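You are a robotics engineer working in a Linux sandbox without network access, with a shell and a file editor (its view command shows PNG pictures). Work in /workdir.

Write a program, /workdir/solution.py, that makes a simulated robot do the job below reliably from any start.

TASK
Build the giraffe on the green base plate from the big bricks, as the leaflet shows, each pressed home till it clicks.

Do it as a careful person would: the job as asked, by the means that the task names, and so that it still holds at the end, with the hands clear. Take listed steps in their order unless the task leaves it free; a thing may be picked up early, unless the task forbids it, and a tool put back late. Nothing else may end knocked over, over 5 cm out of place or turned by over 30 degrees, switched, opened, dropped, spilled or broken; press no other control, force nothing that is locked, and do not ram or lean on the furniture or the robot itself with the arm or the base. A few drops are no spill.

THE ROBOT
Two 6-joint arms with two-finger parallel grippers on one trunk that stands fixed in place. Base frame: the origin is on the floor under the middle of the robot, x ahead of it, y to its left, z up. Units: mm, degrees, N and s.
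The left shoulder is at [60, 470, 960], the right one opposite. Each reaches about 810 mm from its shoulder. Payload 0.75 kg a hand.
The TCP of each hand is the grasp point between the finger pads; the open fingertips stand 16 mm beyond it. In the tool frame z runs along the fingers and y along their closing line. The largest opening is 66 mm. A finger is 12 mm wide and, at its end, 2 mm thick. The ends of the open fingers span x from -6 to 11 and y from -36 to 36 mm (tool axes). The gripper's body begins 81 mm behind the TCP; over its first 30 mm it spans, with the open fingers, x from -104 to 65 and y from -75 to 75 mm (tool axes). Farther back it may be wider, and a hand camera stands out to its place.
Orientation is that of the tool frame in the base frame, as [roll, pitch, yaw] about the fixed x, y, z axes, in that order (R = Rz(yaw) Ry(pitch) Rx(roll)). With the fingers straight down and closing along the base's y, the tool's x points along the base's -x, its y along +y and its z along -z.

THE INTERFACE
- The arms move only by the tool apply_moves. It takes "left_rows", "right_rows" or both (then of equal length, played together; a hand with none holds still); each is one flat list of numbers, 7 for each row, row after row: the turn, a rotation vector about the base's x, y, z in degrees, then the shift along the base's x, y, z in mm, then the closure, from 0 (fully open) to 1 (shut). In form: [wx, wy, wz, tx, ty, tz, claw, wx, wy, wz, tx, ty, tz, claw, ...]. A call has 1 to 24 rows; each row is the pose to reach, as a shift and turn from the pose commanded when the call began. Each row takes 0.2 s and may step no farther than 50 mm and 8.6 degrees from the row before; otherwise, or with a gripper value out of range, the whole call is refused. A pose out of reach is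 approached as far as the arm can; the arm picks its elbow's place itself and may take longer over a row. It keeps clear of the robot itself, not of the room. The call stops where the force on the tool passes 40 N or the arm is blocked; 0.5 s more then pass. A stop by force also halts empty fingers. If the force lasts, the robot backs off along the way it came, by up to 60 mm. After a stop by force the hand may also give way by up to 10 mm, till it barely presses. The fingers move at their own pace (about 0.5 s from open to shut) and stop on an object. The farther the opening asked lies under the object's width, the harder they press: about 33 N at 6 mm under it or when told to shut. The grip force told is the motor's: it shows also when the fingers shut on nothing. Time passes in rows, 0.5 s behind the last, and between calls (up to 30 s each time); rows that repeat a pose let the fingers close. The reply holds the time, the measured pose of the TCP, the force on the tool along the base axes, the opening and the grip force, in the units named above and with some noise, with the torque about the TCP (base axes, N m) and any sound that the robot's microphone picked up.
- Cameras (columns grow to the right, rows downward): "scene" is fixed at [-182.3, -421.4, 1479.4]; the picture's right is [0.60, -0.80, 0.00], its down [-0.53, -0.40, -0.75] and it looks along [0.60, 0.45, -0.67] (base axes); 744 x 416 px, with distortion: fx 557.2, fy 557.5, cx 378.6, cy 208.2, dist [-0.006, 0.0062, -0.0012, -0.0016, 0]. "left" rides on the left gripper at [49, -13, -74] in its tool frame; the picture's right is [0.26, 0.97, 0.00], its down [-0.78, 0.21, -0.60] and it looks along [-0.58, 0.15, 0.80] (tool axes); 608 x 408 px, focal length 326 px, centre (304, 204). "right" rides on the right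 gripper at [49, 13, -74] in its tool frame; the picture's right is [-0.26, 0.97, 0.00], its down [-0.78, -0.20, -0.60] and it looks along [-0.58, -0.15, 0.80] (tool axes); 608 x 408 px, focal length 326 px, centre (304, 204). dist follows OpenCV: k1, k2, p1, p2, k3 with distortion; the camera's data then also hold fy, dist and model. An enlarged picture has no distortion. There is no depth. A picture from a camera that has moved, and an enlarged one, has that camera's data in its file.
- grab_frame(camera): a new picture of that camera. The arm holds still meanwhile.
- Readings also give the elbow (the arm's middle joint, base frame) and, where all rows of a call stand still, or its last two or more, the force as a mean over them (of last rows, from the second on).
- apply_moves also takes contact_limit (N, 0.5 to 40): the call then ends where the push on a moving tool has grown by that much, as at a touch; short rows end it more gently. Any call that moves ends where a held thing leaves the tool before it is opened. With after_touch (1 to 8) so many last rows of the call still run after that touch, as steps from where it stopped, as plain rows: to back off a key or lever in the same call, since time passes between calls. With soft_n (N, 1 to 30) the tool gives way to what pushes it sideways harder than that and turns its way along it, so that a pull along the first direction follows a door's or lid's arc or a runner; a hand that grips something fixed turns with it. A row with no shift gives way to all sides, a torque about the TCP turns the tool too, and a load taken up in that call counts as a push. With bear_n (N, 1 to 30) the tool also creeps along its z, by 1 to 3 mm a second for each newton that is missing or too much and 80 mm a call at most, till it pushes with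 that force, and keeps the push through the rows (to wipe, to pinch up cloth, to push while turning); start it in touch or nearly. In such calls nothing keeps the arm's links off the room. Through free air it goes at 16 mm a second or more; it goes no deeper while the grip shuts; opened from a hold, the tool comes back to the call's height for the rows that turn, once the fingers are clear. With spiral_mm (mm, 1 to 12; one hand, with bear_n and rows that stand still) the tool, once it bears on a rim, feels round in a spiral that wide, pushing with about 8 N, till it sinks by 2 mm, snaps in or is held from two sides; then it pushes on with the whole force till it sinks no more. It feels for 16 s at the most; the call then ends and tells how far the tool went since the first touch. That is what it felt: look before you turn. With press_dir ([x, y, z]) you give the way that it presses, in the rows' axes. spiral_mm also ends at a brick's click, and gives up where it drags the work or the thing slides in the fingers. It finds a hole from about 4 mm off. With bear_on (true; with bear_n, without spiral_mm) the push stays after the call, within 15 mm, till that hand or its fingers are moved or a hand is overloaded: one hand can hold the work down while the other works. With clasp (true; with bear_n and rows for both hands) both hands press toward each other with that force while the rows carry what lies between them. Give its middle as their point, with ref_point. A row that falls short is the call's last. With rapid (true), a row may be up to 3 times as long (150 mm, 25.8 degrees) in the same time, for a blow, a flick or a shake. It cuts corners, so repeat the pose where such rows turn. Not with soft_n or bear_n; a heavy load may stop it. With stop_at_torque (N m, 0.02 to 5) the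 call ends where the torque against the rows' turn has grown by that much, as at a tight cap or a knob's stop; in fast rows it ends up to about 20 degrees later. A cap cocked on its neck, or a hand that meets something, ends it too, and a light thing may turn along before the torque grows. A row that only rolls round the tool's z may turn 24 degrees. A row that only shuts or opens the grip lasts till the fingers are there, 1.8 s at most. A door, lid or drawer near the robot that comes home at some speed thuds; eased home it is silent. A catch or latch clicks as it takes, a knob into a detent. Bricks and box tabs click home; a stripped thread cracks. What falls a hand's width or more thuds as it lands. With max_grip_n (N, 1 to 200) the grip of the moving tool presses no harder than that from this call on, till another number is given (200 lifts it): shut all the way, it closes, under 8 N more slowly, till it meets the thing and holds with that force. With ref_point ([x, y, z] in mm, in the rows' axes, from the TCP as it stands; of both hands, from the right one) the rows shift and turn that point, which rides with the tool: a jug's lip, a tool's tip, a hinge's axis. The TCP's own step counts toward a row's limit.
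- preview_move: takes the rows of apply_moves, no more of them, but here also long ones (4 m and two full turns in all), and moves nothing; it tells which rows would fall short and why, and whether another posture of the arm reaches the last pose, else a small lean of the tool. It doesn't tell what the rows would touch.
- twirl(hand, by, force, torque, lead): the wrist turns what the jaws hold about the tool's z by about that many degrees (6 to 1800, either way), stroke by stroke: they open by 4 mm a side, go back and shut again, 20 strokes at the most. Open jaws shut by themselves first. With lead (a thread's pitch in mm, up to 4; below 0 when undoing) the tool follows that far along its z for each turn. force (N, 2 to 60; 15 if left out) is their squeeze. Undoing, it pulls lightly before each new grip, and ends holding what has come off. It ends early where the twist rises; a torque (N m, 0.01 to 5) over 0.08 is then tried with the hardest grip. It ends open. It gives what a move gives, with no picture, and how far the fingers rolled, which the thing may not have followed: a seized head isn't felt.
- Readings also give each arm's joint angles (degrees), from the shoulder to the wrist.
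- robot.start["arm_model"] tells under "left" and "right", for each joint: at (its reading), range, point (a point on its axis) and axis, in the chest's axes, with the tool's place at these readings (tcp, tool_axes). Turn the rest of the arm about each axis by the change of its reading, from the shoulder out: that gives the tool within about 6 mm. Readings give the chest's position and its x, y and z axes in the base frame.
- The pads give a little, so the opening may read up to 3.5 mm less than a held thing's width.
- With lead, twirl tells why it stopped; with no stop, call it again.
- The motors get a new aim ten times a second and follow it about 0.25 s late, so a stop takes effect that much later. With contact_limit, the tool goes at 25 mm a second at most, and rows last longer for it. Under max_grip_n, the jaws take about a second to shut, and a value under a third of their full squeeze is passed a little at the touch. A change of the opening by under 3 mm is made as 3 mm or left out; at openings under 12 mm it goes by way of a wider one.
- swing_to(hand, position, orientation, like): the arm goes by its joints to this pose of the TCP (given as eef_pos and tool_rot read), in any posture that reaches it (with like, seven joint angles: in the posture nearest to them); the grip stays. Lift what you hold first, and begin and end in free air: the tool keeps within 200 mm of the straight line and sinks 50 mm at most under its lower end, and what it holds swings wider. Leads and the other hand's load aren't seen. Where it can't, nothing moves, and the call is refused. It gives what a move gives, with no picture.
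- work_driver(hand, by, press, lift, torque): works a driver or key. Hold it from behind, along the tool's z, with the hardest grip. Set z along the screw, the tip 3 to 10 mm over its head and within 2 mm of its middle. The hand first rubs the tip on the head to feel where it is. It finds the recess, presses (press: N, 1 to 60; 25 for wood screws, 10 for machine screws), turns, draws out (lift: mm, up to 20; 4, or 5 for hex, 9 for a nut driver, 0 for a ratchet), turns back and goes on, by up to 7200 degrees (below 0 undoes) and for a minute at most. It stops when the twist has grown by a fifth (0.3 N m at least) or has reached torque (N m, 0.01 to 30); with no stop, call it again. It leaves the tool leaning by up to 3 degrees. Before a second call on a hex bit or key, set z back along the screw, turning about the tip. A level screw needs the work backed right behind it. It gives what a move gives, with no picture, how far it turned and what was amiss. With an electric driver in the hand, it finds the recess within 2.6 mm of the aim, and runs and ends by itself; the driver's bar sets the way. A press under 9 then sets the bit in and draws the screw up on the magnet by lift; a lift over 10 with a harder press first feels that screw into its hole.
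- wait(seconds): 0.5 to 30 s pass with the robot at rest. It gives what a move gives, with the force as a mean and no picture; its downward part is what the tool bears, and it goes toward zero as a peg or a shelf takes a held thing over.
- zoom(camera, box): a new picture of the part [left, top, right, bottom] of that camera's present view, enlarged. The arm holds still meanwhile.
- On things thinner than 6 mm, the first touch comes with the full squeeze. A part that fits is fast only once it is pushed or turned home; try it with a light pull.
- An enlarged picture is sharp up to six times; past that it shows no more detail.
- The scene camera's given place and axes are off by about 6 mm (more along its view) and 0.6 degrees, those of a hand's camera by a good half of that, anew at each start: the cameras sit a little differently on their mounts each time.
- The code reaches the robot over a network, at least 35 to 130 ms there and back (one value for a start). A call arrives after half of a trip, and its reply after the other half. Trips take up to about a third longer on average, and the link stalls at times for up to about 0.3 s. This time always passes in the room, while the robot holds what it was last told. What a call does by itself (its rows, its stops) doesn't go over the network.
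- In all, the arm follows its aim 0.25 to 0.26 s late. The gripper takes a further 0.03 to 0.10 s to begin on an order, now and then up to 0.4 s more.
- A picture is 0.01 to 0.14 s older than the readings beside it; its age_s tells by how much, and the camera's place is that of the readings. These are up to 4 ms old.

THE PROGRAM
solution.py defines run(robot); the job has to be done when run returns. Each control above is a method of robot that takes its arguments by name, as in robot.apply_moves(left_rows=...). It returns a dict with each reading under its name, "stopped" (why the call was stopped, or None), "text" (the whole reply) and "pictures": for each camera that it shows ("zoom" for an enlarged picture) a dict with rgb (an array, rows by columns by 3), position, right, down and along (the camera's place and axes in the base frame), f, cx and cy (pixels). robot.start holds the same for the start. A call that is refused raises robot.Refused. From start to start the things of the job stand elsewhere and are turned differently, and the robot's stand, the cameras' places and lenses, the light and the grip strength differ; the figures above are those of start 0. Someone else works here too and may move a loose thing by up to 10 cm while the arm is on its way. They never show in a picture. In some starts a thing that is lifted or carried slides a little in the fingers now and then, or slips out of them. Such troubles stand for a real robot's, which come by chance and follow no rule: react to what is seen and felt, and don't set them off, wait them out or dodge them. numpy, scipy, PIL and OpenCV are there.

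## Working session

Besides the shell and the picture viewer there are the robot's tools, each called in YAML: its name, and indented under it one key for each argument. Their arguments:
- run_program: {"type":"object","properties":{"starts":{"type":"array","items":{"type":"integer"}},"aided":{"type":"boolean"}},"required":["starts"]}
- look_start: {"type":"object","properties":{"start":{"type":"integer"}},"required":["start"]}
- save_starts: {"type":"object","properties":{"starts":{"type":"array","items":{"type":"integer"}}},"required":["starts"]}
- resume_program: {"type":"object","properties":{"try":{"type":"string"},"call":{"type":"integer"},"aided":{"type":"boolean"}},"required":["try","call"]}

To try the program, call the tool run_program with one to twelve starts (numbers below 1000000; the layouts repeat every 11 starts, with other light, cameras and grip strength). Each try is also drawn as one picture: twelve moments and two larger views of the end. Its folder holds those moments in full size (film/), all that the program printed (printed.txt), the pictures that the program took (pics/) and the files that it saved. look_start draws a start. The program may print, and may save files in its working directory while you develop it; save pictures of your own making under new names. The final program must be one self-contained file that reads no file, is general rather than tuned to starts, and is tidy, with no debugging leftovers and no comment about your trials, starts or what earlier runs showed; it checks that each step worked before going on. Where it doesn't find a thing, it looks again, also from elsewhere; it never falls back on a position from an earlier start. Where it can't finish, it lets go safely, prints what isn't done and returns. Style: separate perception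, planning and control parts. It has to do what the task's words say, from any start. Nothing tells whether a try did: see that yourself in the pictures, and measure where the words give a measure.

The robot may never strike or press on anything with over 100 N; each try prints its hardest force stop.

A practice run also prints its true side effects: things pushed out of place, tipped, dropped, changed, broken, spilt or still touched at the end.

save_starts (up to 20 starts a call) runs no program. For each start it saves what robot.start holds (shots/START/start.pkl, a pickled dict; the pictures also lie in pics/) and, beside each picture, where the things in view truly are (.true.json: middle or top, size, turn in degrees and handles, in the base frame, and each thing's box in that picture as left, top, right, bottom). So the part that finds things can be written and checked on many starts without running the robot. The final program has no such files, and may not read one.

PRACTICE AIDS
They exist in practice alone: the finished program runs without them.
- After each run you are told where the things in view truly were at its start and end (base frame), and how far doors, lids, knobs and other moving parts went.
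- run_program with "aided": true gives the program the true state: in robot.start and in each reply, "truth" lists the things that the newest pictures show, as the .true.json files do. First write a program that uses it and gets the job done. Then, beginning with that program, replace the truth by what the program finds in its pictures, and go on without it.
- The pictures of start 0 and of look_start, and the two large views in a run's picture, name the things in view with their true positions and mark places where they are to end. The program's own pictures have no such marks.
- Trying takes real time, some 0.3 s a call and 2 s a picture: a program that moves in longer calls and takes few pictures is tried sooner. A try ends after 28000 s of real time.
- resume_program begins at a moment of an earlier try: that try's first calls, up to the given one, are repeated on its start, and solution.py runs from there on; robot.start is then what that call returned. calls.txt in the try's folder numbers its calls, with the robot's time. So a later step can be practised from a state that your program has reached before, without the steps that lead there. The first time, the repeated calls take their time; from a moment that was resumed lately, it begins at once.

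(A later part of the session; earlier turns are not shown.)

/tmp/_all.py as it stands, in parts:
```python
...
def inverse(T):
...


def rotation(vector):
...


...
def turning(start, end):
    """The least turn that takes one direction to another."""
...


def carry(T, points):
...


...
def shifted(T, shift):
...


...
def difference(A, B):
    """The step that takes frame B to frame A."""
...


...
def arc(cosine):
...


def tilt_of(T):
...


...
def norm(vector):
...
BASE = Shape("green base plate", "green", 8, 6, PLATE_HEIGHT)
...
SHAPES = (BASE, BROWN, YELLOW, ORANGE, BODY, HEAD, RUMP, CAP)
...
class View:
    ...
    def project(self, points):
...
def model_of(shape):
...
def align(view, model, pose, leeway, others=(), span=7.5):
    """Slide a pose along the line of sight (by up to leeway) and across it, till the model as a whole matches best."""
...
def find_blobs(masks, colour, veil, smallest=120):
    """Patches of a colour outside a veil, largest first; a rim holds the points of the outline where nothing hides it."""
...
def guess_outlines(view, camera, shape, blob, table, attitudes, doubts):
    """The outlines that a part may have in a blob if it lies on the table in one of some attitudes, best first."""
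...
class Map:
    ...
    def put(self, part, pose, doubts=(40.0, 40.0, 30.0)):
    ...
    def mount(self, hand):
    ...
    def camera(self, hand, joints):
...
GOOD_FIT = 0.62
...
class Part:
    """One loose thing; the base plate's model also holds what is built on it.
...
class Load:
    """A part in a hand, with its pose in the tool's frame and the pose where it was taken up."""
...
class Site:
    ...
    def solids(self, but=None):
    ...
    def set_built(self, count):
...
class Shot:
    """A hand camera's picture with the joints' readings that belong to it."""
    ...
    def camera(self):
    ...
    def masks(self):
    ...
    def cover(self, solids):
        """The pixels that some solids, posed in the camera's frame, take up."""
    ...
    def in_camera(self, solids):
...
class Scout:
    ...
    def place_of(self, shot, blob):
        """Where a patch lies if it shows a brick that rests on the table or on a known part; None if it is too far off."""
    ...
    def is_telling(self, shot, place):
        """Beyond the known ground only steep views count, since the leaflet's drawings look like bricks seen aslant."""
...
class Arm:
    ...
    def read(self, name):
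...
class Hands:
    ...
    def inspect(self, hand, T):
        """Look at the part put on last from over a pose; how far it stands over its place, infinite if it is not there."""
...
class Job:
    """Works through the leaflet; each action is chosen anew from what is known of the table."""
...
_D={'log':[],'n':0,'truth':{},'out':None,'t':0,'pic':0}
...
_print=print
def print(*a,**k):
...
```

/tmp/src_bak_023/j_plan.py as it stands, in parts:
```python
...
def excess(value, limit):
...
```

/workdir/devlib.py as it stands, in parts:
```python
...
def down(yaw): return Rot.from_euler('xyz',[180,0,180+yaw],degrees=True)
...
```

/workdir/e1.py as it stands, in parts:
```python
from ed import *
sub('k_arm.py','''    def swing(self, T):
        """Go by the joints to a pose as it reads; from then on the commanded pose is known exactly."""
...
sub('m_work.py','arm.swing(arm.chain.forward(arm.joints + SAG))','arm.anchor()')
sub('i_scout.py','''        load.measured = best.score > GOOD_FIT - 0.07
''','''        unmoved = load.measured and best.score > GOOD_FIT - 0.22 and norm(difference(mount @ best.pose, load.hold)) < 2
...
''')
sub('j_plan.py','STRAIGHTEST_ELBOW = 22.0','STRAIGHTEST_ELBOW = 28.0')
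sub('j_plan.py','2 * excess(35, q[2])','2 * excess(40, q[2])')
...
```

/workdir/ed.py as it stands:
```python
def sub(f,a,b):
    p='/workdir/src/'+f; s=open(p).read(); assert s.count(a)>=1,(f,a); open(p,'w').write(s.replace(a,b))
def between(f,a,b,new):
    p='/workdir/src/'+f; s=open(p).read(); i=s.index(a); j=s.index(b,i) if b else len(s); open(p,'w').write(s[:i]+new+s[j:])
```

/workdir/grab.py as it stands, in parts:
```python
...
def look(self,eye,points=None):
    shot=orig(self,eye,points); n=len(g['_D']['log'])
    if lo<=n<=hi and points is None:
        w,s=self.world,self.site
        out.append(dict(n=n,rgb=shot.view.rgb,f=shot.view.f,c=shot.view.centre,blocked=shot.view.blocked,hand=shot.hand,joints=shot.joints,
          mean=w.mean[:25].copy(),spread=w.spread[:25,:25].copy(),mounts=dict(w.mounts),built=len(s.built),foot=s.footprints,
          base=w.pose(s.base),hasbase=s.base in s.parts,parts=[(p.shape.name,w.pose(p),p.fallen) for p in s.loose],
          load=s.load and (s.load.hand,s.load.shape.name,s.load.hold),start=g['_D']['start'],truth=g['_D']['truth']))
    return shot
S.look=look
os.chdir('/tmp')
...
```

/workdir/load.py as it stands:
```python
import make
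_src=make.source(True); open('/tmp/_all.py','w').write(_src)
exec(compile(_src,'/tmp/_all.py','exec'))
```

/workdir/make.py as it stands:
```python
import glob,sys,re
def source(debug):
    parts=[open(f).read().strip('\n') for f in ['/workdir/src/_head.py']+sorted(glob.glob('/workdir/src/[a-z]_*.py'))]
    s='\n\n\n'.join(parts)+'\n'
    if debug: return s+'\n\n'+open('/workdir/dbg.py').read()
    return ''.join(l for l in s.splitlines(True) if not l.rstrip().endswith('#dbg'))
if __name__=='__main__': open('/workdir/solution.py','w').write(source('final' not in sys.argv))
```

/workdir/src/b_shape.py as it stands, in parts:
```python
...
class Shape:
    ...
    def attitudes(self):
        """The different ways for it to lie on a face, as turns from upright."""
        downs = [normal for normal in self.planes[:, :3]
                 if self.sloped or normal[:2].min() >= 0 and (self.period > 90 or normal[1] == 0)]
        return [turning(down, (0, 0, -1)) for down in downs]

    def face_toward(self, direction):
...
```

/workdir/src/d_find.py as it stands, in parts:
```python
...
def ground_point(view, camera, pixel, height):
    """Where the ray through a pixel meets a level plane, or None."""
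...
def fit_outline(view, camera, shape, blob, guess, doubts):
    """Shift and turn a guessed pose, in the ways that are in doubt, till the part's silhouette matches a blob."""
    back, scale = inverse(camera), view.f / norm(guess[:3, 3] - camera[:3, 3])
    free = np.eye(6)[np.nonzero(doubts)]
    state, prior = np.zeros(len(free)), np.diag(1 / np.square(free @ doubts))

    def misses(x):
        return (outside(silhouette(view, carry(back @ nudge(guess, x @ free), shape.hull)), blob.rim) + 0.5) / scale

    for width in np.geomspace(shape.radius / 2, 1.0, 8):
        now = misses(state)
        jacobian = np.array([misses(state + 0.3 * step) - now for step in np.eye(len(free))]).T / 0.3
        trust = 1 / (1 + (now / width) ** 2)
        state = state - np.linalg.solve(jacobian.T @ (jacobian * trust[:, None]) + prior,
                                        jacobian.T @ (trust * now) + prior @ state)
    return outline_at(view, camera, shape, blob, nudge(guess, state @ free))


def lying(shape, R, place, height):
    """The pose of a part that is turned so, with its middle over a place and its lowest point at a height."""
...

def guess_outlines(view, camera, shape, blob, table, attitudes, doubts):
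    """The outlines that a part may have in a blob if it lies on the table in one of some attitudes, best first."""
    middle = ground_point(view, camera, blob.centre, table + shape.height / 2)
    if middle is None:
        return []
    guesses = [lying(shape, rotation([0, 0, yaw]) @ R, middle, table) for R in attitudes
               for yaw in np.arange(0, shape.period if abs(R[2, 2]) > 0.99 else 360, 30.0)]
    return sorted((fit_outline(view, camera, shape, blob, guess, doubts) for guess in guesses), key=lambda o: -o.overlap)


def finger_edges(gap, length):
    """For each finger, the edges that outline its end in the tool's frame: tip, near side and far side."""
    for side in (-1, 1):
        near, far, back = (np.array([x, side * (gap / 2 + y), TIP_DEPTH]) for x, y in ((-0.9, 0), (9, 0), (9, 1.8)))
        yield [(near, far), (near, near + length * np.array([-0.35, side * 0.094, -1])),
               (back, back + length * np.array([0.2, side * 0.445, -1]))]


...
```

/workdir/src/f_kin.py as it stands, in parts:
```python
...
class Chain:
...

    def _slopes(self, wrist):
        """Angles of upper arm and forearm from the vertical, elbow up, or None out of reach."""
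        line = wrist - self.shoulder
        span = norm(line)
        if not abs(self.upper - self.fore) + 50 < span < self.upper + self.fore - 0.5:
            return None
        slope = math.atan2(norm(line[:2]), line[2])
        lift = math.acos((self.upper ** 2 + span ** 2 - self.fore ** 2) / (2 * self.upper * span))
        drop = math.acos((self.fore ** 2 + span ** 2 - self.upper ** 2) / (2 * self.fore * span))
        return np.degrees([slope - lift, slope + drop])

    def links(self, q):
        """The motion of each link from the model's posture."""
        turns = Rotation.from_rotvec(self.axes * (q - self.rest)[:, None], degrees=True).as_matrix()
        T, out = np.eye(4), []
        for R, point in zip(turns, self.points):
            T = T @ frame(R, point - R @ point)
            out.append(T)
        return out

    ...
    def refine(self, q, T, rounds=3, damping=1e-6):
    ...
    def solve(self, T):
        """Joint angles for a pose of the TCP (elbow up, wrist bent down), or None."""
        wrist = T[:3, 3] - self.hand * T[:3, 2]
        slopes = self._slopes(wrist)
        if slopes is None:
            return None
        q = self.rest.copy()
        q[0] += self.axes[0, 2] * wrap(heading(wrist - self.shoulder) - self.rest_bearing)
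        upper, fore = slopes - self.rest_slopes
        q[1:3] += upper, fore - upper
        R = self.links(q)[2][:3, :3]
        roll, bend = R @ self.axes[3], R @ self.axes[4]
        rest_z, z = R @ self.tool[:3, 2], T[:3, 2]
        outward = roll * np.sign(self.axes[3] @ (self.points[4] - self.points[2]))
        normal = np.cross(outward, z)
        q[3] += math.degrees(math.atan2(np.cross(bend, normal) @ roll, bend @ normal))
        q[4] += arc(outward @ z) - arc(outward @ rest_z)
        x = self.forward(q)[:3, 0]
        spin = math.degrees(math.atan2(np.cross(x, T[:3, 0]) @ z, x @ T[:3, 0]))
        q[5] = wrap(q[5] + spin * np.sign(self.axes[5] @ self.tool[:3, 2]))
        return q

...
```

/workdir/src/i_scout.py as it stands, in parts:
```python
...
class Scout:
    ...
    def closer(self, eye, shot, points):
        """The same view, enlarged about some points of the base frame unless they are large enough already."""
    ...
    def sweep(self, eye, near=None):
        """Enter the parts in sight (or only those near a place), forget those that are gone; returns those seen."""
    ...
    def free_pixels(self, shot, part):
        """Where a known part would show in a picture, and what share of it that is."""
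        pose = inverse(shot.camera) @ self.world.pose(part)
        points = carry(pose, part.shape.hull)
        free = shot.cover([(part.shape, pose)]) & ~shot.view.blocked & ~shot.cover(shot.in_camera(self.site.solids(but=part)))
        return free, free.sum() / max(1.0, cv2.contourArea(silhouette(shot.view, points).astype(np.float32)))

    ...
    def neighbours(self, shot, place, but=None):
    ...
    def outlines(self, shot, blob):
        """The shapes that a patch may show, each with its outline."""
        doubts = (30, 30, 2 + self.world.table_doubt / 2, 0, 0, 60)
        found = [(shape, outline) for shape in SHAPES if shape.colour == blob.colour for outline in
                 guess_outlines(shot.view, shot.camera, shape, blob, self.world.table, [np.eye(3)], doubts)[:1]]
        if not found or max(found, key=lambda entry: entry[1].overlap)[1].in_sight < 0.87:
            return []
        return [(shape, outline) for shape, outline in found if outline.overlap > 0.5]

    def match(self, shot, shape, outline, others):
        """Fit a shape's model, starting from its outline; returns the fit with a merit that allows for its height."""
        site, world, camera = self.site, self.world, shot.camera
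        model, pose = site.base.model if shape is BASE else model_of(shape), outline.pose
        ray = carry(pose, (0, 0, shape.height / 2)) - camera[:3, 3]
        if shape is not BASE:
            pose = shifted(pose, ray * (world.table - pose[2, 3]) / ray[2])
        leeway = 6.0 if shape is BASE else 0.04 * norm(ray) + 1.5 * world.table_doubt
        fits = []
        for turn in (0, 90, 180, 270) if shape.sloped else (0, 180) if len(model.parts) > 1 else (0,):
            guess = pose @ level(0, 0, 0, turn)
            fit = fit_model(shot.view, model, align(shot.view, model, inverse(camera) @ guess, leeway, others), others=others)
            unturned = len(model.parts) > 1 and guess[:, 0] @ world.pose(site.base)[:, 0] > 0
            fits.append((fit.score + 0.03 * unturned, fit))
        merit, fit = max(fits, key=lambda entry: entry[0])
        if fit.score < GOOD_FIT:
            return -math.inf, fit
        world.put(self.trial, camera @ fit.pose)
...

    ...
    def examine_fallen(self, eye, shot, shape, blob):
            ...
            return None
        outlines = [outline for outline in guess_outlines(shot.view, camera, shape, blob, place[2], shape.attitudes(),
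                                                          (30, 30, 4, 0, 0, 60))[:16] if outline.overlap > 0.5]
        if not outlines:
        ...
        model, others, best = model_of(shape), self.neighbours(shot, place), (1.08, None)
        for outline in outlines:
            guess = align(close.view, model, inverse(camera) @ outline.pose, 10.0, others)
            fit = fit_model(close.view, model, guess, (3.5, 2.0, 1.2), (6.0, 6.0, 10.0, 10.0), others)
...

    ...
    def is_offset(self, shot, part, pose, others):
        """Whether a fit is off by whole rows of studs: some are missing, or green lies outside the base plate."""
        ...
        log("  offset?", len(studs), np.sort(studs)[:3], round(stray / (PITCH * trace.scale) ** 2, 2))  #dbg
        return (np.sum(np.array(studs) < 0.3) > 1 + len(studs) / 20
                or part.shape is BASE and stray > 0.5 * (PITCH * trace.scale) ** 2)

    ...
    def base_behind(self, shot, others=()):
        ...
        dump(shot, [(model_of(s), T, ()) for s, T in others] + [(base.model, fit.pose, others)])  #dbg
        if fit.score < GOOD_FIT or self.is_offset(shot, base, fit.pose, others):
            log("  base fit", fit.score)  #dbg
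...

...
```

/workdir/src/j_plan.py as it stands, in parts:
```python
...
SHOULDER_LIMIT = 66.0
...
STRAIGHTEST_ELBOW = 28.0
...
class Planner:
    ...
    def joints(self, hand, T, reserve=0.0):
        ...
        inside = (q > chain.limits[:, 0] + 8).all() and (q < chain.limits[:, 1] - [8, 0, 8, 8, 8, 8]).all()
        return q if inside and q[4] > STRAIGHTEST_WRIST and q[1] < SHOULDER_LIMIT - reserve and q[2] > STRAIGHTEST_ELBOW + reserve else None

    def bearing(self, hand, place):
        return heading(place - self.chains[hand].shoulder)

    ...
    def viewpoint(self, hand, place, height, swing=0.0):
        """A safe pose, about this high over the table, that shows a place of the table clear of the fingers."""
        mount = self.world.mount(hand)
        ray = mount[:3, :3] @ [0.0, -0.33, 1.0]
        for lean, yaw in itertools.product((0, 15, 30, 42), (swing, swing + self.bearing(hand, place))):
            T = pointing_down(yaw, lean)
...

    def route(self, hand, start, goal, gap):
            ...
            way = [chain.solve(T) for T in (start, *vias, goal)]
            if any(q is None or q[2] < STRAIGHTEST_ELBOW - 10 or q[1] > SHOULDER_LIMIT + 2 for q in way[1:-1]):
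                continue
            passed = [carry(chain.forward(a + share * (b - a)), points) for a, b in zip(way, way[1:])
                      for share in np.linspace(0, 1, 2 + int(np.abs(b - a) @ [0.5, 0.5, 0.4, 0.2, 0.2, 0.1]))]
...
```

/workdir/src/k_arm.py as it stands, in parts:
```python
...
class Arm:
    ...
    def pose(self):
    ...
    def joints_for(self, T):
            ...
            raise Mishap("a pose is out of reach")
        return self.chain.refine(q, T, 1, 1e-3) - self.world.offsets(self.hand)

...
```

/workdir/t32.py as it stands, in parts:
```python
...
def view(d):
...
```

```bash
cd /workdir && cat > offl.py <<'E'
# offline sweeps on grabbed shots (enlargements are faked by resampling)
import pickle,time
exec(open('load.py').read())
BY={s.name:s for s in SHAPES}
def scene(o):
    class R: start=o['start']; Refused=Exception
    job=Job(R); w,s=job.world,job.site
    w.mean[:25]=o['mean']; w.spread[:25,:25]=o['spread']; w.mounts=dict(o['mounts']); s.footprints=o['foot']; s.set_built(o['built'])
    w.put(s.base,o['base'],[1,1,1])
    if o['hasbase']: s.parts.append(s.base)
    for n,T,f in o['parts']:
        p=Part(BY[n],f); w.put(p,T,[1,1,1]); s.parts.append(p)
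    if o['load']: s.load=Load(o['load'][0],BY[o['load'][1]],o['load'][2],None)
    class E:
        def shot(self,points=None):
            rgb,f,c=o['rgb'],o['f'],o['c']+0.5
            if points is not None:
                size=np.array(rgb.shape[1::-1]); px=(points[:,:2]/points[:,2:]*f+c).clip(0,size)
                share=max(((px.max(0)-px.min(0)+40)/size).max(),0.25)
                if share<=0.9:
                    corner=((px.max(0)+px.min(0)-share*size)/2).clip(0,size*(1-share))
                    M=np.array([[1/share,0,(0.5-corner[0])/share-0.5],[0,1/share,(0.5-corner[1])/share-0.5]])
                    rgb=cv2.warpAffine(rgb,M,tuple(int(x) for x in size),flags=cv2.INTER_CUBIC); f=f/share; c=(c-corner)/share
            pic=dict(rgb=rgb,f=f,cx=c[0],cy=c[1],right=[1,0,0],down=[0,1,0],along=[0,0,1],position=[0,0,0])
            return Shot(pic,o['hand'],o['joints'],31 if o['load'] else 60,w)
    return job,E()
E
cat > t43.py <<'E'
exec(open('offl.py').read())
L=pickle.load(open('/tmp/g38.pkl','rb')); ims=[]
for o in L:
    job,eye=scene(o); sc=job.hands.scout; shot=sc.look(eye)
    r=[]
    for b in find_blobs(shot.masks,'green',shot.view.blocked):
        pl=sc.place_of(shot,b)
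        g=guess_outlines(shot.view,shot.camera,BASE,b,job.world.table,[np.eye(3)],(30,30,2,0,0,60))[:1]
        r.append((int(b.area),pl is not None and sc.is_telling(shot,pl),[(round(x.overlap,2),round(x.in_sight,2),difference(x.pose,o['base'])[[0,1,5]].round()) for x in g]))
    _print(o['n'],r)
    im=shot.view.rgb.copy(); im[shot.view.blocked]//=2; im[shot.masks['green']]=(0,255,0); ims.append(cv2.resize(im,None,fx=.5,fy=.5))
ims=ims[:16]
cv2.imwrite('/tmp/m.png',np.vstack([np.hstack(ims[i:i+4]) for i in range(0,16,4)])[...,::-1])
E
python t43.py
```

```text
976 [(7272, np.True_, [(0.72, np.float64(0.6), array([   1.,    0., -180.]))]), (2726, np.False_, [(0.57, np.float64(1.03), array([289., -76.,  40.]))])]
978 [(1565, np.False_, [(0.43, np.float64(1.04), array([279., -73.,  43.]))])]
983 [(3154, np.True_, [(0.65, np.float64(0.1), array([-52., -53.,  81.]))]), (1681, np.False_, [(0.55, np.float64(0.78), array([277., -73.,  41.]))]), (392, np.True_, [(0.04, np.float64(0.27), array([-16.,  -6., -90.]))])]
986 [(3601, np.False_, [(0.6, np.float64(0.93), array([ 286.,  -65., -133.]))]), (1098, np.True_, [(0.16, np.float64(0.32), array([-23.,   1.,  90.]))])]
990 [(5303, np.True_, [(0.4, np.float64(0.9), array([ 12., -12.,   0.]))]), (477, np.False_, [(0.4, np.float64(0.28), array([271., -41., 131.]))]), (290, np.False_, [(0.17, np.float64(0.43), array([278., -61.,  44.]))])]
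994 [(7347, np.True_, [(0.78, np.float64(0.56), array([   0.,    1., -180.]))]), (5188, np.False_, [(0.6, np.float64(0.75), array([246., -49., 127.]))])]
996 [(6010, np.True_, [(0.75, np.float64(0.6), array([  2.,  -2., 180.]))]), (629, np.False_, [(0.4, np.float64(0.66), array([314., -96., 128.]))]), (528, np.False_, [(0.38, np.float64(0.37), array([276., -48., 129.]))])]
998 [(3714, np.True_, [(0.46, np.float64(0.91), array([  -2.,    2., -177.]))]), (2514, np.False_, [(0.56, np.float64(0.98), array([ 290.,  -65., -133.]))])]
1004 [(2361, np.True_, [(0.9, np.float64(0.41), array([   3.,   -1., -179.]))]), (643, np.False_, [(0.56, np.float64(0.73), array([296., -86.,  37.]))])]
1006 [(2488, np.False_, [(0.47, np.float64(1.02), array([269., -65., 128.]))]), (620, np.False_, [(0.65, np.float64(1.12), array([895., 508.,  98.]))])]
1010 [(1628, np.True_, [(0.64, np.float64(0.1), array([-53., -54.,  82.]))]), (358, np.False_, [(0.75, np.float64(0.2), array([273., -60., 129.]))]), (237, np.True_, [(0.24, np.float64(0.03), array([-33.,  73., 150.]))])]
1017 [(1079, np.False_, [(0.46, np.float64(1.04), array([ 282.,  -75., -140.]))])]
1021 [(4332, np.True_, [(0.82, np.float64(0.54), array([   1.,    2., -180.]))]), (407, np.True_, [(0.34, np.float64(0.26), array([265., -50., 129.]))])]
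1023 [(2977, np.True_, [(0.31, np.float64(0.74), array([-1.,  1., -0.]))]), (923, np.True_, [(0.26, np.float64(0.19), array([-48.,  31.,  91.]))]), (485, np.False_, [(0.84, np.float64(0.2), array([258., -73.,  38.]))]), (170, np.True_, [(0.02, np.float64(0.63), array([-10.,   8.,  -0.]))])]
1026 [(951, np.True_, [(0.28, np.float64(0.54), array([247., -39., 129.]))]), (789, np.True_, [(0.23, np.float64(0.57), array([262., -47., 128.]))]), (701, np.False_, [(0.61, np.float64(1.09), array([806., 540.,  98.]))])]
1029 []
1031 [(3867, np.True_, [(0.57, np.float64(1.02), array([   8.,   -2., -180.]))]), (573, np.False_, [(0.29, np.float64(0.98), array([326., -79., 130.]))]), (120, False, [])]
```

View /tmp/m.png

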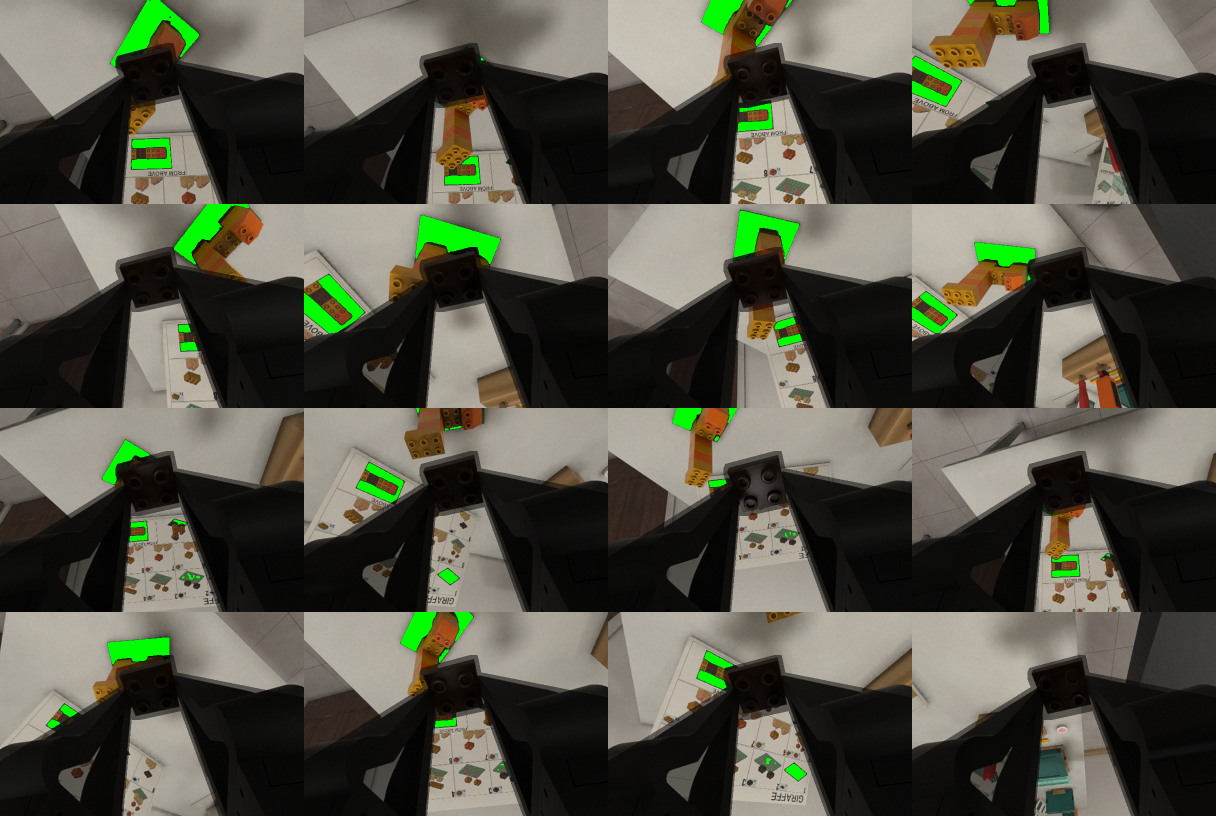

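```bash
cd /workdir && cat > e3.py <<'E'
from ed import *
# reach clamp
between('f_kin.py','    def _slopes(self, wrist):','    def links(self, q):','''    def _slopes(self, wrist):
        """Angles of upper arm and forearm from the vertical, elbow up."""
        line = wrist - self.shoulder
        span, slope = norm(line), math.degrees(math.atan2(norm(line[:2]), line[2]))
        lift = arc((self.upper ** 2 + span ** 2 - self.fore ** 2) / (2 * self.upper * span))
        drop = arc((self.fore ** 2 + span ** 2 - self.upper ** 2) / (2 * self.fore * span))
        return np.array([slope - lift, slope + drop])

    def within_reach(self, T):
        """A pose of the TCP, drawn toward the shoulder as far as it takes to leave the elbow a little bent."""
        line = T[:3, 3] - self.hand * T[:3, 2] - self.shoulder
        return shifted(T, -line / norm(line) * excess(norm(line), self.upper + self.fore - 1.5))

''')
sub('f_kin.py','''        """Joint angles for a pose of the TCP (elbow up, wrist bent down), or None."""
        wrist = T[:3, 3] - self.hand * T[:3, 2]
        slopes = self._slopes(wrist)
        if slopes is None:
            return None
''','''        """Joint angles for a pose of the TCP (elbow up, wrist bent down) or the nearest one; None if far out of reach."""
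        place = self.within_reach(T)[:3, 3]
        if norm(place - T[:3, 3]) > 35:
            return None
        wrist = place - self.hand * T[:3, 2]
''')
sub('f_kin.py','upper, fore = slopes - self.rest_slopes','upper, fore = self._slopes(wrist) - self.rest_slopes')
sub('f_kin.py','''        return q

def tool_pose''','''        return q


def tool_pose''')
sub('k_arm.py','self.chain.refine(q, T, 1, 1e-3)','self.chain.refine(q, self.chain.within_reach(T), 1, 1e-3)')
sub('j_plan.py','''            if any(q is None or q[2] < STRAIGHTEST_ELBOW - 10 or q[1] > SHOULDER_LIMIT + 2 for q in way[1:-1]):
                continue
''','''            if any(q is None for q in way) or max(q[1] for q in way) > max(SHOULDER_LIMIT + 2, way[0][1], way[-1][1]):
                continue
''')
sub('j_plan.py','''        ray = mount[:3, :3] @ [0.0, -0.33, 1.0]
''','''        ray = mount[:3, :3] @ [-math.copysign(0.45, mount[1, 3]) * bool(self.site.load), -0.33, 1.0]
''')
sub('j_plan.py','shows a place of the table clear of the fingers.','shows a place clear of the fingers and their load.')
# base
sub('i_scout.py','np.sum(np.array(studs) < 0.3)','np.sum(np.array(studs) < 0.18)')
sub('i_scout.py','        if fit.score < GOOD_FIT or self.is_offset(shot, base, fit.pose, others):','        if fit.score < GOOD_FIT - 0.1 or self.is_offset(shot, base, fit.pose, others):')
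sub('i_scout.py','''        if not found or max(found, key=lambda entry: entry[1].overlap)[1].in_sight < 0.87:
            return []
        return [(shape, outline) for shape, outline in found if outline.overlap > 0.5]
''','''        in_sight, overlap = (0.45, 0.35) if blob.colour == "green" and self.site.built else (0.87, 0.5)
        if not found or max(found, key=lambda entry: entry[1].overlap)[1].in_sight < in_sight:
            return []
        return [(shape, outline) for shape, outline in found if outline.overlap > overlap]
''')
sub('i_scout.py','''        free = shot.cover([(part.shape, pose)]) & ~shot.view.blocked & ~shot.cover(shot.in_camera(self.site.solids(but=part)))
''','''        foot = carry(self.world.pose(part), part.shape.hull)[:, 2].min()
        higher = [(shape, T) for shape, T in self.site.solids(but=part) if carry(T, shape.corners)[:, 2].max() > foot + 4]
        free = shot.cover([(part.shape, pose)]) & ~shot.view.blocked & ~shot.cover(shot.in_camera(higher))
''')
E
python e3.py; cat > t44.py <<'E'
exec(open('offl.py').read())
import sys
_D['out']=sys.stdout
dump=lambda *a:None
for f in sys.argv[1:]:
  for o in pickle.load(open(f,'rb')):
    job,eye=scene(o); sc=job.hands.scout; t=time.time()
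    _D['truth']=o['truth']; _D['out']=None
    seen=sc.sweep(eye)
    _print(f[-7:],o['n'],[(p.shape.name,job.world.pose(p)[:3,3].round(),None if p.fallen is None else round(tilt_of(p.fallen))) for p in seen if p and (p.shape is BASE or p.fallen is not None)],round(time.time()-t,1),flush=True)
E
timeout 570 python t44.py /tmp/g38.pkl /tmp/g40.pkl /tmp/g36.pkl
```

```text
g38.pkl 976 [] 0.7
g38.pkl 978 [] 0.9
g38.pkl 983 [] 0.6
g38.pkl 986 [] 0.9
g38.pkl 990 [] 1.5
g38.pkl 994 [('green base plate', array([449., -42., 728.]), None)] 0.9
g38.pkl 996 [('green base plate', array([450., -43., 728.]), None)] 0.9
g38.pkl 998 [] 2.0
g38.pkl 1004 [] 0.1
g38.pkl 1006 [] 0.7
g38.pkl 1010 [] 1.6
g38.pkl 1017 [] 0.8
g38.pkl 1021 [] 0.7
g38.pkl 1023 [] 0.7
g38.pkl 1026 [] 0.4
g38.pkl 1029 [] 0.0
g38.pkl 1031 [] 2.0
g40.pkl 94 [] 2.1
g40.pkl 102 [] 2.2
g40.pkl 114 [] 1.7
g40.pkl 121 [] 2.0
g40.pkl 129 [('brown 2x2 brick', array([461.,  86., 740.]), 1)] 0.6
g40.pkl 131 [] 2.0
g40.pkl 139 [] 2.4
g40.pkl 149 [] 2.1
g40.pkl 157 [('brown 2x2 brick', array([460.,  87., 741.]), 0)] 1.1
g40.pkl 159 [] 2.3
g40.pkl 168 [] 2.2
g40.pkl 178 [] 1.8
g40.pkl 185 [] 2.3
g40.pkl 194 [('green base plate', array([460.,  70., 728.]), None), ('brown 2x2 brick', array([461.,  86., 739.]), 0)] 1.1
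g40.pkl 197 [] 1.9
g36.pkl 288 [] 2.4
g36.pkl 296 [('green base plate', array([417.,  42., 729.]), None), ('brown 2x2 brick', array([370.,  18., 739.]), 2)] 0.6
g36.pkl 298 [] 2.3
g36.pkl 306 [('brown 2x2 brick', array([370.,  18., 740.]), 2)] 0.6
g36.pkl 309 [] 2.5
g36.pkl 317 [('brown 2x2 brick', array([370.,  18., 740.]), 2)] 0.4
g36.pkl 320 [] 2.2
g36.pkl 329 [('green base plate', array([417.,  42., 729.]), None), ('brown 2x2 brick', array([370.,  18., 740.]), 2)] 0.4
g36.pkl 333 [] 2.3
g36.pkl 340 [('green base plate', array([416.,  42., 729.]), None)] 3.5
g36.pkl 349 [('brown 2x2 brick', array([370.,  18., 740.]), 2)] 0.3
g36.pkl 352 [('brown 2x2 brick', array([370.,  18., 739.]), 2)] 2.3
g36.pkl 362 [('brown 2x2 brick', array([370.,  18., 739.]), 1)] 0.7
```

```bash
cd /workdir && python - <<'E'
s=open('grab.py').read()
s=s.replace("    return shot\nS.look","    elif lo<=n<=hi+12 and out and np.abs(out[-1]['joints']-shot.joints).max()<0.2: out[-1].setdefault('zooms',[]).append((shot.view.rgb,shot.view.f,shot.view.centre+0.5))\n    return shot\nS.look")
open('grab.py','w').write(s)
s=open('offl.py').read()
s=s.replace("            pic=dict(","""                for zr,zf,zc in sorted(o.get('zooms',[]),key=lambda z:z[1]):
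                    zp=points[:,:2]/points[:,2:]*zf+zc
                    if (zp>-5).all() and (zp<size+5).all() and zf>0.7*f: rgb,f,c=zr,zf,zc
            pic=dict(""")
open('offl.py','w').write(s)
E
(timeout 570 python grab.py runs/024_start38 972 1033 /tmp/g38.pkl | tail -1) & (timeout 280 python grab.py runs/024_start40 90 200 /tmp/g40.pkl | tail -1; timeout 140 python grab.py runs/024_start39 116 230 /tmp/g39.pkl | tail -1;  timeout 140 python grab.py runs/024_start36 284 364 /tmp/g36.pkl | tail -1); wait
cat > t45.py <<'E'
exec(open('offl.py').read())
import sys
dump=lambda *a:None
o=[o for o in pickle.load(open(sys.argv[1],'rb')) if o['n']==int(sys.argv[2])][0]
job,eye=scene(o); sc=job.hands.scout; _D['truth']=o['truth']; _D['out']=sys.stdout
f0=fit_model; c0=sc.can_rest; o0=outline_at
import inspect
def fit_model(*a,**k):
    r=f0(*a,**k)
    if inspect.stack()[1].function=='examine_fallen' and r.pose is not None:
        P=job.world.camera(o['hand'],o['joints'])@r.pose
        _print('     fit',round(r.score,2),P[:3,3].round(),round(tilt_of(P)),c0(BY[sys.argv[3]],P))
    return r
def outline_at(*a):
    r=o0(*a)
    if inspect.stack()[1].function=='examine_fallen': _print('        ov',round(r.overlap,2),round(r.in_sight,2))
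    return r
sc.sweep(eye)
E
python t45.py /tmp/g40.pkl 94 "brown 2x2 brick" | grep -v "tracked\|offset"; python t45.py /tmp/g40.pkl 102 "brown 2x2 brick" | grep -v "tracked\|offset"; for n in 976 1021 1031; do python t45.py /tmp/g38.pkl $n x; done
```

```text
15 [94, 102, 114, 121, 129, 131, 139, 149, 157, 159, 168, 178, 185, 194, 197]
15 [120, 127, 137, 140, 148, 155, 162, 171, 181, 191, 196, 201, 212, 220, 227]
13 [288, 296, 298, 306, 309, 317, 320, 329, 333, 340, 349, 352, 362]
17 [976, 978, 983, 986, 990, 994, 996, 998, 1004, 1006, 1010, 1017, 1021, 1023, 1026, 1029, 1031]
[0] examine green [460.  71.] [('se plate', 0.66, 0.94)]
[0] examine brown [473.  91.] [('x2 brick', 0.7, 0.45), ('x2 plate', 0.6, -inf)]
     fit 0.37 [450.  76. 744.] 89 True
     fit 0.42 [453.  76. 741.] 86 True
     fit 0.41 [453.  76. 742.] 85 True
     fit 0.29 [468.  97. 746.] 80 True
     fit 0.29 [468.  97. 746.] 80 True
     fit 0.29 [468.  97. 747.] 80 True
     fit 0.17 [471.  88. 728.] 94 False
     fit 0.2 [447.  98. 743.] 91 True
     fit 0.05 [475.  90. 732.] 89 False
     fit 0.15 [470.  85. 735.] 92 False
[0] examine fallen brown 2x2 brick [467.  89. 738.] 16 1.08
[0] examine green [462.  71.] [('se plate', 0.74, 1.03)]
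[0] examine brown [490.  91.] [('x2 brick', 0.8, 0.59), ('x2 plate', 0.68, -0.66)]
     fit 0.33 [457.  76. 735.] 87 False
     fit 0.35 [483. 100. 729.] 93 False
     fit 0.2 [464.  80. 723.] 88 False
     fit 0.42 [482. 104. 726.] 95 False
     fit 0.2 [452.  96. 738.] 92 False
     fit 0.19 [472.  87. 733.] 89 False
     fit 0.41 [482. 104. 727.] 95 False
     fit 0.14 [452.  94. 738.] 90 False
[0] examine fallen brown 2x2 brick [473.  89. 738.] 16 1.08
[0] examine green [450. -42.] [('se plate', 0.61, -inf)]
[0] examine green [450. -40.] [('se plate', 0.56, -inf)]
[0] examine green [457. -44.] [('se plate', 0.76, 0.96)]
[0]   offset? 26 [0.7  0.76 0.77] 0.0
[0]   entered green base plate 0.4 [448.92 -41.63 -50.29] err [ 3.92 -0.63] -0.3 
[0] examine yellow [460. -43.] [('x6 brick', 0.24, -inf)]
[0] examine yellow [583. -95.] [('x2 brick', 0.0, -inf), ('x3 brick', 0.0, -inf)]
[0] examine orange [469. -24.] [('x2 brick', 0.0, -inf), ('ed brick', 0.0, -inf)]
[0] examine orange [ 613. -101.] [('x2 brick', 0.17, -inf), ('ed brick', 0.21, -inf)]
[0] examine orange [547. -88.] [('x2 brick', 0.0, -inf), ('ed brick', 0.0, -inf)]
```

```bash
cd /workdir && cat > e4.py <<'E'
from ed import *
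sub('b_shape.py','''        """The different ways for it to lie on a face, as turns from upright."""
        downs = [normal for normal in self.planes[:, :3]
                 if self.sloped or normal[:2].min() >= 0 and (self.period > 90 or normal[1] == 0)]
        return [turning(down, (0, 0, -1)) for down in downs]
''','''        """The different ways for it to lie on a face or to lean on an edge, as turns from upright."""
        faces = self.planes[:, :3]
        downs = [*faces, *(1.7 * a + b for a, b in itertools.permutations(faces, 2) if abs(a @ b) < 0.1)]
        return [turning(down, (0, 0, -1)) for down in downs
                if self.sloped or down[:2].min() >= 0 and (self.period > 90 or down[0] >= down[1])]
''')
between('i_scout.py','''        outlines = [outline for outline in guess_outlines(shot.view, camera, shape, blob, place[2], shape.attitudes(),''','''        for outline in outlines:
            guess = align(close.view''','''        outlines = [outline for R in shape.attitudes() for outline in distinct(guess_outlines(
            shot.view, camera, shape, blob, place[2], R, (30, 30, 4, 0, 0, 60)))[:4] if outline.overlap > 0.5]
        if not outlines:
            return None
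        close = self.closer(eye, shot, np.vstack([carry(outline.pose, shape.hull) for outline in outlines]))
        model, others, best = model_of(shape), self.neighbours(shot, place), (1.08, None)
''')
between('d_find.py','def guess_outlines(','def finger_edges','''def guess_outlines(view, camera, shape, blob, table, attitude, doubts):
    """The outlines that a part may have in a blob if it lies on the table in an attitude, best first."""
    middle = ground_point(view, camera, blob.centre, table + shape.height / 2)
    if middle is None:
        return []
    guesses = [lying(shape, rotation([0, 0, yaw]) @ attitude, middle, table)
               for yaw in np.arange(0, shape.period if abs(attitude[2, 2]) > 0.99 else 360, 30.0)]
    return sorted((fit_outline(view, camera, shape, blob, guess, doubts) for guess in guesses), key=lambda o: -o.overlap)


def distinct(outlines):
    """Those outlines whose pose differs from the poses of all before them."""
    return [outline for i, outline in enumerate(outlines)
            if all(norm(difference(outline.pose, other.pose)) > 10 for other in outlines[:i])]


''')
sub('i_scout.py','self.world.table, [np.eye(3)], doubts)','self.world.table, np.eye(3), doubts)')
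sub('i_scout.py','''        if fit.score < GOOD_FIT:
            return -math.inf, fit''','''        if fit.score < GOOD_FIT - 0.08 * (len(model.parts) > 1):
            return -math.inf, fit''')
E
python e4.py; python - <<'E'
exec(open('/workdir/load.py').read())
print([(s.name,len(s.attitudes())) for s in SHAPES])
E
timeout 570 python t44.py /tmp/g39.pkl /tmp/g40.pkl /tmp/g36.pkl
```

```text
[('green base plate', 14), ('brown 2x2 brick', 8), ('yellow 2x2 brick', 8), ('orange 2x2 brick', 8), ('yellow 2x6 brick', 14), ('yellow 2x3 brick', 14), ('orange sloped brick', 35), ('brown 2x2 plate', 8)]
g39.pkl 120 [('brown 2x2 brick', array([470.,  39., 741.]), 44)] 2.9
g39.pkl 127 [('green base plate', array([405., 195., 730.]), None)] 3.2
g39.pkl 137 [] 0.4
g39.pkl 140 [] 2.3
g39.pkl 148 [] 2.2
g39.pkl 155 [] 2.6
g39.pkl 162 [] 1.1
g39.pkl 171 [('brown 2x2 brick', array([470.,  40., 739.]), 43)] 2.6
g39.pkl 181 [('green base plate', array([405., 196., 729.]), None)] 3.3
g39.pkl 191 [] 0.8
g39.pkl 196 [('green base plate', array([404., 197., 729.]), None)] 1.2
g39.pkl 201 [] 3.1
g39.pkl 212 [] 2.9
g39.pkl 220 [] 2.6
g39.pkl 227 [('green base plate', array([405., 196., 729.]), None)] 1.8
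g40.pkl 94 [] 2.4
g40.pkl 102 [] 2.6
g40.pkl 114 [] 2.4
g40.pkl 121 [('brown 2x2 brick', array([460.,  87., 739.]), 0)] 2.4
g40.pkl 129 [('brown 2x2 brick', array([461.,  86., 740.]), 1)] 0.6
g40.pkl 131 [] 2.2
g40.pkl 139 [] 2.5
g40.pkl 149 [] 3.1
g40.pkl 157 [('brown 2x2 brick', array([460.,  87., 741.]), 0)] 1.0
g40.pkl 159 [] 2.2
g40.pkl 168 [] 2.7
g40.pkl 178 [] 2.6
g40.pkl 185 [('brown 2x2 brick', array([461.,  86., 740.]), 0)] 2.0
g40.pkl 194 [('green base plate', array([460.,  70., 728.]), None), ('brown 2x2 brick', array([461.,  86., 739.]), 0)] 1.1
g40.pkl 197 [] 2.1
g36.pkl 288 [('brown 2x2 brick', array([370.,  18., 739.]), 2)] 3.1
g36.pkl 296 [('green base plate', array([417.,  42., 729.]), None), ('brown 2x2 brick', array([370.,  18., 739.]), 2)] 0.5
g36.pkl 298 [('brown 2x2 brick', array([370.,  18., 740.]), 2)] 3.4
g36.pkl 306 [('brown 2x2 brick', array([370.,  18., 740.]), 2)] 0.7
g36.pkl 309 [('brown 2x2 brick', array([370.,  17., 740.]), 2)] 3.2
g36.pkl 317 [('brown 2x2 brick', array([370.,  18., 740.]), 2)] 0.4
g36.pkl 320 [('brown 2x2 brick', array([370.,  17., 740.]), 2)] 3.1
g36.pkl 329 [('green base plate', array([417.,  42., 729.]), None), ('brown 2x2 brick', array([370.,  18., 740.]), 2)] 0.4
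g36.pkl 333 [('brown 2x2 brick', array([370.,  17., 741.]), 2)] 3.2
g36.pkl 340 [('green base plate', array([416.,  42., 729.]), None), ('brown 2x2 brick', array([370.,  17., 739.]), 2)] 3.2
g36.pkl 349 [('brown 2x2 brick', array([370.,  18., 740.]), 2)] 0.3
g36.pkl 352 [('brown 2x2 brick', array([370.,  18., 741.]), 2)] 3.3
g36.pkl 362 [('brown 2x2 brick', array([370.,  18., 739.]), 1)] 0.7
```

```bash
cd /workdir && python t45.py /tmp/g40.pkl 94 "brown 2x2 brick" | grep -v "tracked\|offset" | head -16; python t45.py /tmp/g40.pkl 102 "brown 2x2 brick" | grep -v "tracked\|offset" | head -16; cat > t46.py <<'E'
exec(open('offl.py').read())
L=pickle.load(open('/tmp/g40.pkl','rb')); ims=[]
for o in L[:4]:
    job,eye=scene(o); sc=job.hands.scout; shot=sc.look(eye)
    u,v=shot.view.project(carry(inverse(shot.camera),[460,86,750])).astype(int); u=np.clip(u,60,540); v=np.clip(v,60,340)
    im=shot.view.rgb.copy(); im2=im.copy(); im2[shot.masks['brown']]=(255,0,255); im2[shot.masks['green']]=(0,255,0)
    ims.append(np.vstack([cv2.resize(i[v-60:v+60,u-60:u+60],None,fx=2.5,fy=2.5,interpolation=0) for i in(im,im2)]))
cv2.imwrite('/tmp/m.png',np.hstack(ims)[...,::-1])
E
python t46.py
```

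```text
[0] examine green [460.  71.] [('se plate', 0.66, 0.94)]
[0] examine brown [473.  91.] [('x2 brick', 0.7, 0.45), ('x2 plate', 0.6, -inf)]
     fit 0.37 [450.  76. 744.] 89 True
     fit 0.29 [468.  97. 746.] 80 True
     fit 0.17 [471.  88. 728.] 94 False
     fit 0.2 [447.  98. 743.] 91 True
     fit 0.44 [469.  93. 726.] 17 False
     fit 0.13 [480.  86. 739.] 88 False
     fit 0.19 [465.  84. 733.] 87 False
     fit 0.16 [473.  85. 755.] 87 True
     fit 0.07 [466.  74. 732.] 84 False
     fit 0.31 [454.  83. 755.] 50 True
     fit 0.2 [470.  97. 722.] 58 False
     fit 0.2 [465.  91. 722.] 56 False
     fit 0.18 [474.  81. 724.] 61 False
     fit 0.28 [465.  94. 766.] 130 True
[0] examine green [462.  71.] [('se plate', 0.74, 1.03)]
[0] examine brown [490.  91.] [('x2 brick', 0.8, 0.59), ('x2 plate', 0.68, -0.66)]
     fit 0.33 [457.  76. 735.] 87 False
     fit 0.35 [483. 100. 729.] 93 False
     fit 0.2 [452.  96. 738.] 92 False
     fit 0.19 [472.  87. 733.] 89 False
     fit 0.33 [478.  93. 723.] 21 False
     fit 0.35 [492.  86. 723.] 90 False
     fit 0.23 [461.  74. 736.] 86 False
     fit 0.14 [464.  89. 733.] 85 False
     fit 0.26 [447.  87. 754.] 59 True
     fit 0.14 [457.  84. 738.] 61 False
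     fit 0.13 [455.  87. 750.] 63 True
     fit 0.16 [482.  94. 743.] 122 False
     fit 0.1 [463.  80. 742.] 121 False
[0] examine fallen brown 2x2 brick [473.  89. 738.] 28 1.08
```

View /tmp/m.png

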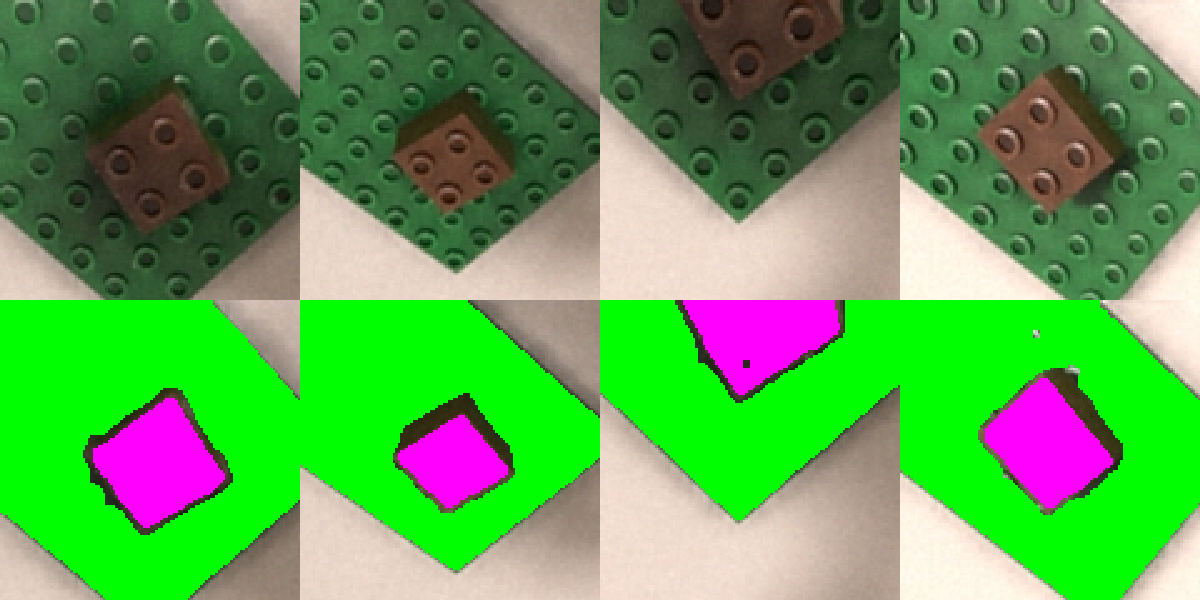

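```bash
cd /workdir && python - <<'E'
from ed import *
sub('i_scout.py','place[2], R, (30, 30, 4, 0, 0, 60)','place[2], R, (30, 30, 0.7, 3, 3, 60)')
sub('i_scout.py','inverse(camera) @ outline.pose, 10.0, others)','inverse(camera) @ outline.pose, 14.0, others)')
sub('d_find.py','''    """Shift and turn a guessed pose, in the ways''','''    """Shift and turn a guessed pose, in the ways''')
E
timeout 570 python t44.py /tmp/g39.pkl /tmp/g40.pkl /tmp/g36.pkl | sed "s/('green base plate[^)]*), None)//; s/brown 2x2 brick//; s/array//"
```

```text
g39.pkl 120 [('', ([470.,  39., 741.]), 44)] 3.0
g39.pkl 127 [, ('', ([470.,  39., 741.]), 44)] 3.4
g39.pkl 137 [] 0.3
g39.pkl 140 [] 2.8
g39.pkl 148 [] 3.0
g39.pkl 155 [('', ([470.,  39., 739.]), 43)] 3.0
g39.pkl 162 [] 1.2
g39.pkl 171 [('', ([470.,  40., 739.]), 43)] 3.4
g39.pkl 181 [] 3.9
g39.pkl 191 [] 0.7
g39.pkl 196 [] 1.3
g39.pkl 201 [('', ([471.,  41., 739.]), 44)] 3.5
g39.pkl 212 [('', ([471.,  41., 739.]), 44)] 3.1
g39.pkl 220 [] 2.9
g39.pkl 227 [] 1.9
g40.pkl 94 [] 3.2
g40.pkl 102 [('', ([461.,  87., 738.]), 0)] 3.5
g40.pkl 114 [] 2.8
g40.pkl 121 [('', ([460.,  87., 739.]), 0)] 3.0
g40.pkl 129 [('', ([461.,  86., 740.]), 1)] 0.6
g40.pkl 131 [] 3.0
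g40.pkl 139 [('', ([461.,  87., 738.]), 0)] 3.9
g40.pkl 149 [] 3.6
g40.pkl 157 [('', ([460.,  87., 741.]), 0)] 1.1
g40.pkl 159 [] 3.2
g40.pkl 168 [('', ([462.,  86., 739.]), 1)] 3.8
g40.pkl 178 [] 3.1
g40.pkl 185 [('', ([454.,  91., 742.]), 67)] 2.8
g40.pkl 194 [, ('', ([461.,  86., 739.]), 0)] 1.0
g40.pkl 197 [] 3.1
g36.pkl 288 [('', ([370.,  18., 739.]), 2)] 3.5
g36.pkl 296 [, ('', ([370.,  18., 739.]), 2)] 0.5
g36.pkl 298 [('', ([370.,  18., 740.]), 2)] 3.5
g36.pkl 306 [('', ([370.,  18., 740.]), 2)] 0.6
g36.pkl 309 [('', ([370.,  17., 740.]), 2)] 3.3
g36.pkl 317 [('', ([370.,  18., 740.]), 2)] 0.4
g36.pkl 320 [('', ([369.,  17., 740.]), 2)] 3.1
g36.pkl 329 [, ('', ([370.,  18., 740.]), 2)] 0.4
g36.pkl 333 [] 3.1
g36.pkl 340 [, ('', ([371.,  17., 739.]), 2)] 3.4
g36.pkl 349 [('', ([370.,  18., 740.]), 2)] 0.3
g36.pkl 352 [('', ([370.,  18., 741.]), 2)] 3.1
g36.pkl 362 [('', ([370.,  18., 739.]), 1)] 0.7
```

```bash
cd /workdir && sed -n 345,900p runs/024_start38/out.txt | grep "PRINT\|PICK\|SET DOWN\|RAKE\|FALLEN\|SEAT\|BUILT\|!!" | cut -c1-150 | head -50; sed -n 361,824p runs/024_start38/out.txt | grep -c SEARCH; for s in 33 34 35 37 41 42 43; do echo -n "$s: "; grep "INJECT\|SET DOWN\|RAKE\|FALLEN" runs/024_start$s/out.txt | grep -v entered | sed -E 's/^\[[0-9]+\] //' | awk '{printf "%s %s %s|",$1,$2,$NF}'; echo " searches $(grep -c SEARCH runs/024_start$s/out.txt)"; done
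```

```text
[282] BUILT yellow 2x2 brick 1
[282] PICK yellow 2x2 brick left [497.14 101.01] cost 15 lean 15 
[292] SET DOWN yellow 2x2 brick [356.17 -92.12   0.  ] 0 lean 15
[293] PRINT INJECT drop yellow 2x2 brick at [428. -18. 835.] of 180 326
[295] PRINT Step 5: held thing left the tool.
[607] PICK yellow 2x6 brick left [581.88 127.52] cost 35 lean 24 
[617] SET DOWN yellow 2x6 brick [ 380.17 -104.12    0.  ] 0 lean 24
[624] PICK yellow 2x6 brick right [ 379.34 -104.58] cost 0 lean 0 
[635] SEAT yellow 2x6 brick right 180.0
[638] PRINT Step 5: something lies on the part's place.
[641] SET DOWN yellow 2x6 brick [ 356.17 -116.12    0.  ] 0 lean 3
[656] RAKE green base plate right [452.22 -55.53 752.57] [-16.13 -17.77  -0.  ] lean 24
[669] RAKE green base plate right [439.21 -68.55 752.57] [-5.38 -5.92 -0.  ] lean 24
[679] PICK yellow 2x6 brick right [ 355.43 -116.61] cost 0 lean 0 
[686] SEAT yellow 2x6 brick right 0.0
[700]    !! None ['heard: click']
[705] BUILT yellow 2x6 brick 1
[708] RAKE green base plate right [438.28 -71.21 752.64] [-5.38 -5.92 -0.  ] lean 24
47
33: PRINT INJECT 304|SET DOWN 24|PRINT INJECT 224| searches 5
34: SET DOWN 1|SET DOWN 0|SET DOWN 14|PRINT INJECT 202|PRINT INJECT 158|SET DOWN 0|SET DOWN 0|SET DOWN 24| searches 3
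35: SET DOWN 15|PRINT INJECT 50|SET DOWN 24|SET DOWN 0|PRINT INJECT 282|PICK orange FALLEN|SET DOWN 40|SET DOWN 24|SET DOWN 0|SET DOWN 33| searches 6
37: SET DOWN 24|PRINT INJECT 193|SET DOWN 1|PRINT INJECT 205|SET DOWN 40|SET DOWN 24| searches 4
41: RAKE orange 15|RAKE yellow 40|RAKE yellow 40|SET DOWN 39|PRINT INJECT 211|PICK yellow FALLEN|SET DOWN 56|PRINT INJECT 200|PICK yellow FALLEN|SET DOWN 14|SET DOWN 15|SET DOWN 0|SET DOWN 32| searches 4
42: RAKE green 0|RAKE green 0|SET DOWN 0|SET DOWN 1|PRINT INJECT 124|SET DOWN 0|PRINT INJECT 128|SET DOWN 24|SET DOWN 0|SET DOWN 15| searches 3
43: RAKE green 0|RAKE green 0|PRINT INJECT 134|PICK brown FALLEN|SET DOWN 20|SET DOWN 0|SET DOWN 0|SET DOWN 24|PRINT INJECT 201|SET DOWN 0|SET DOWN 0|SET DOWN 0| searches 4
```

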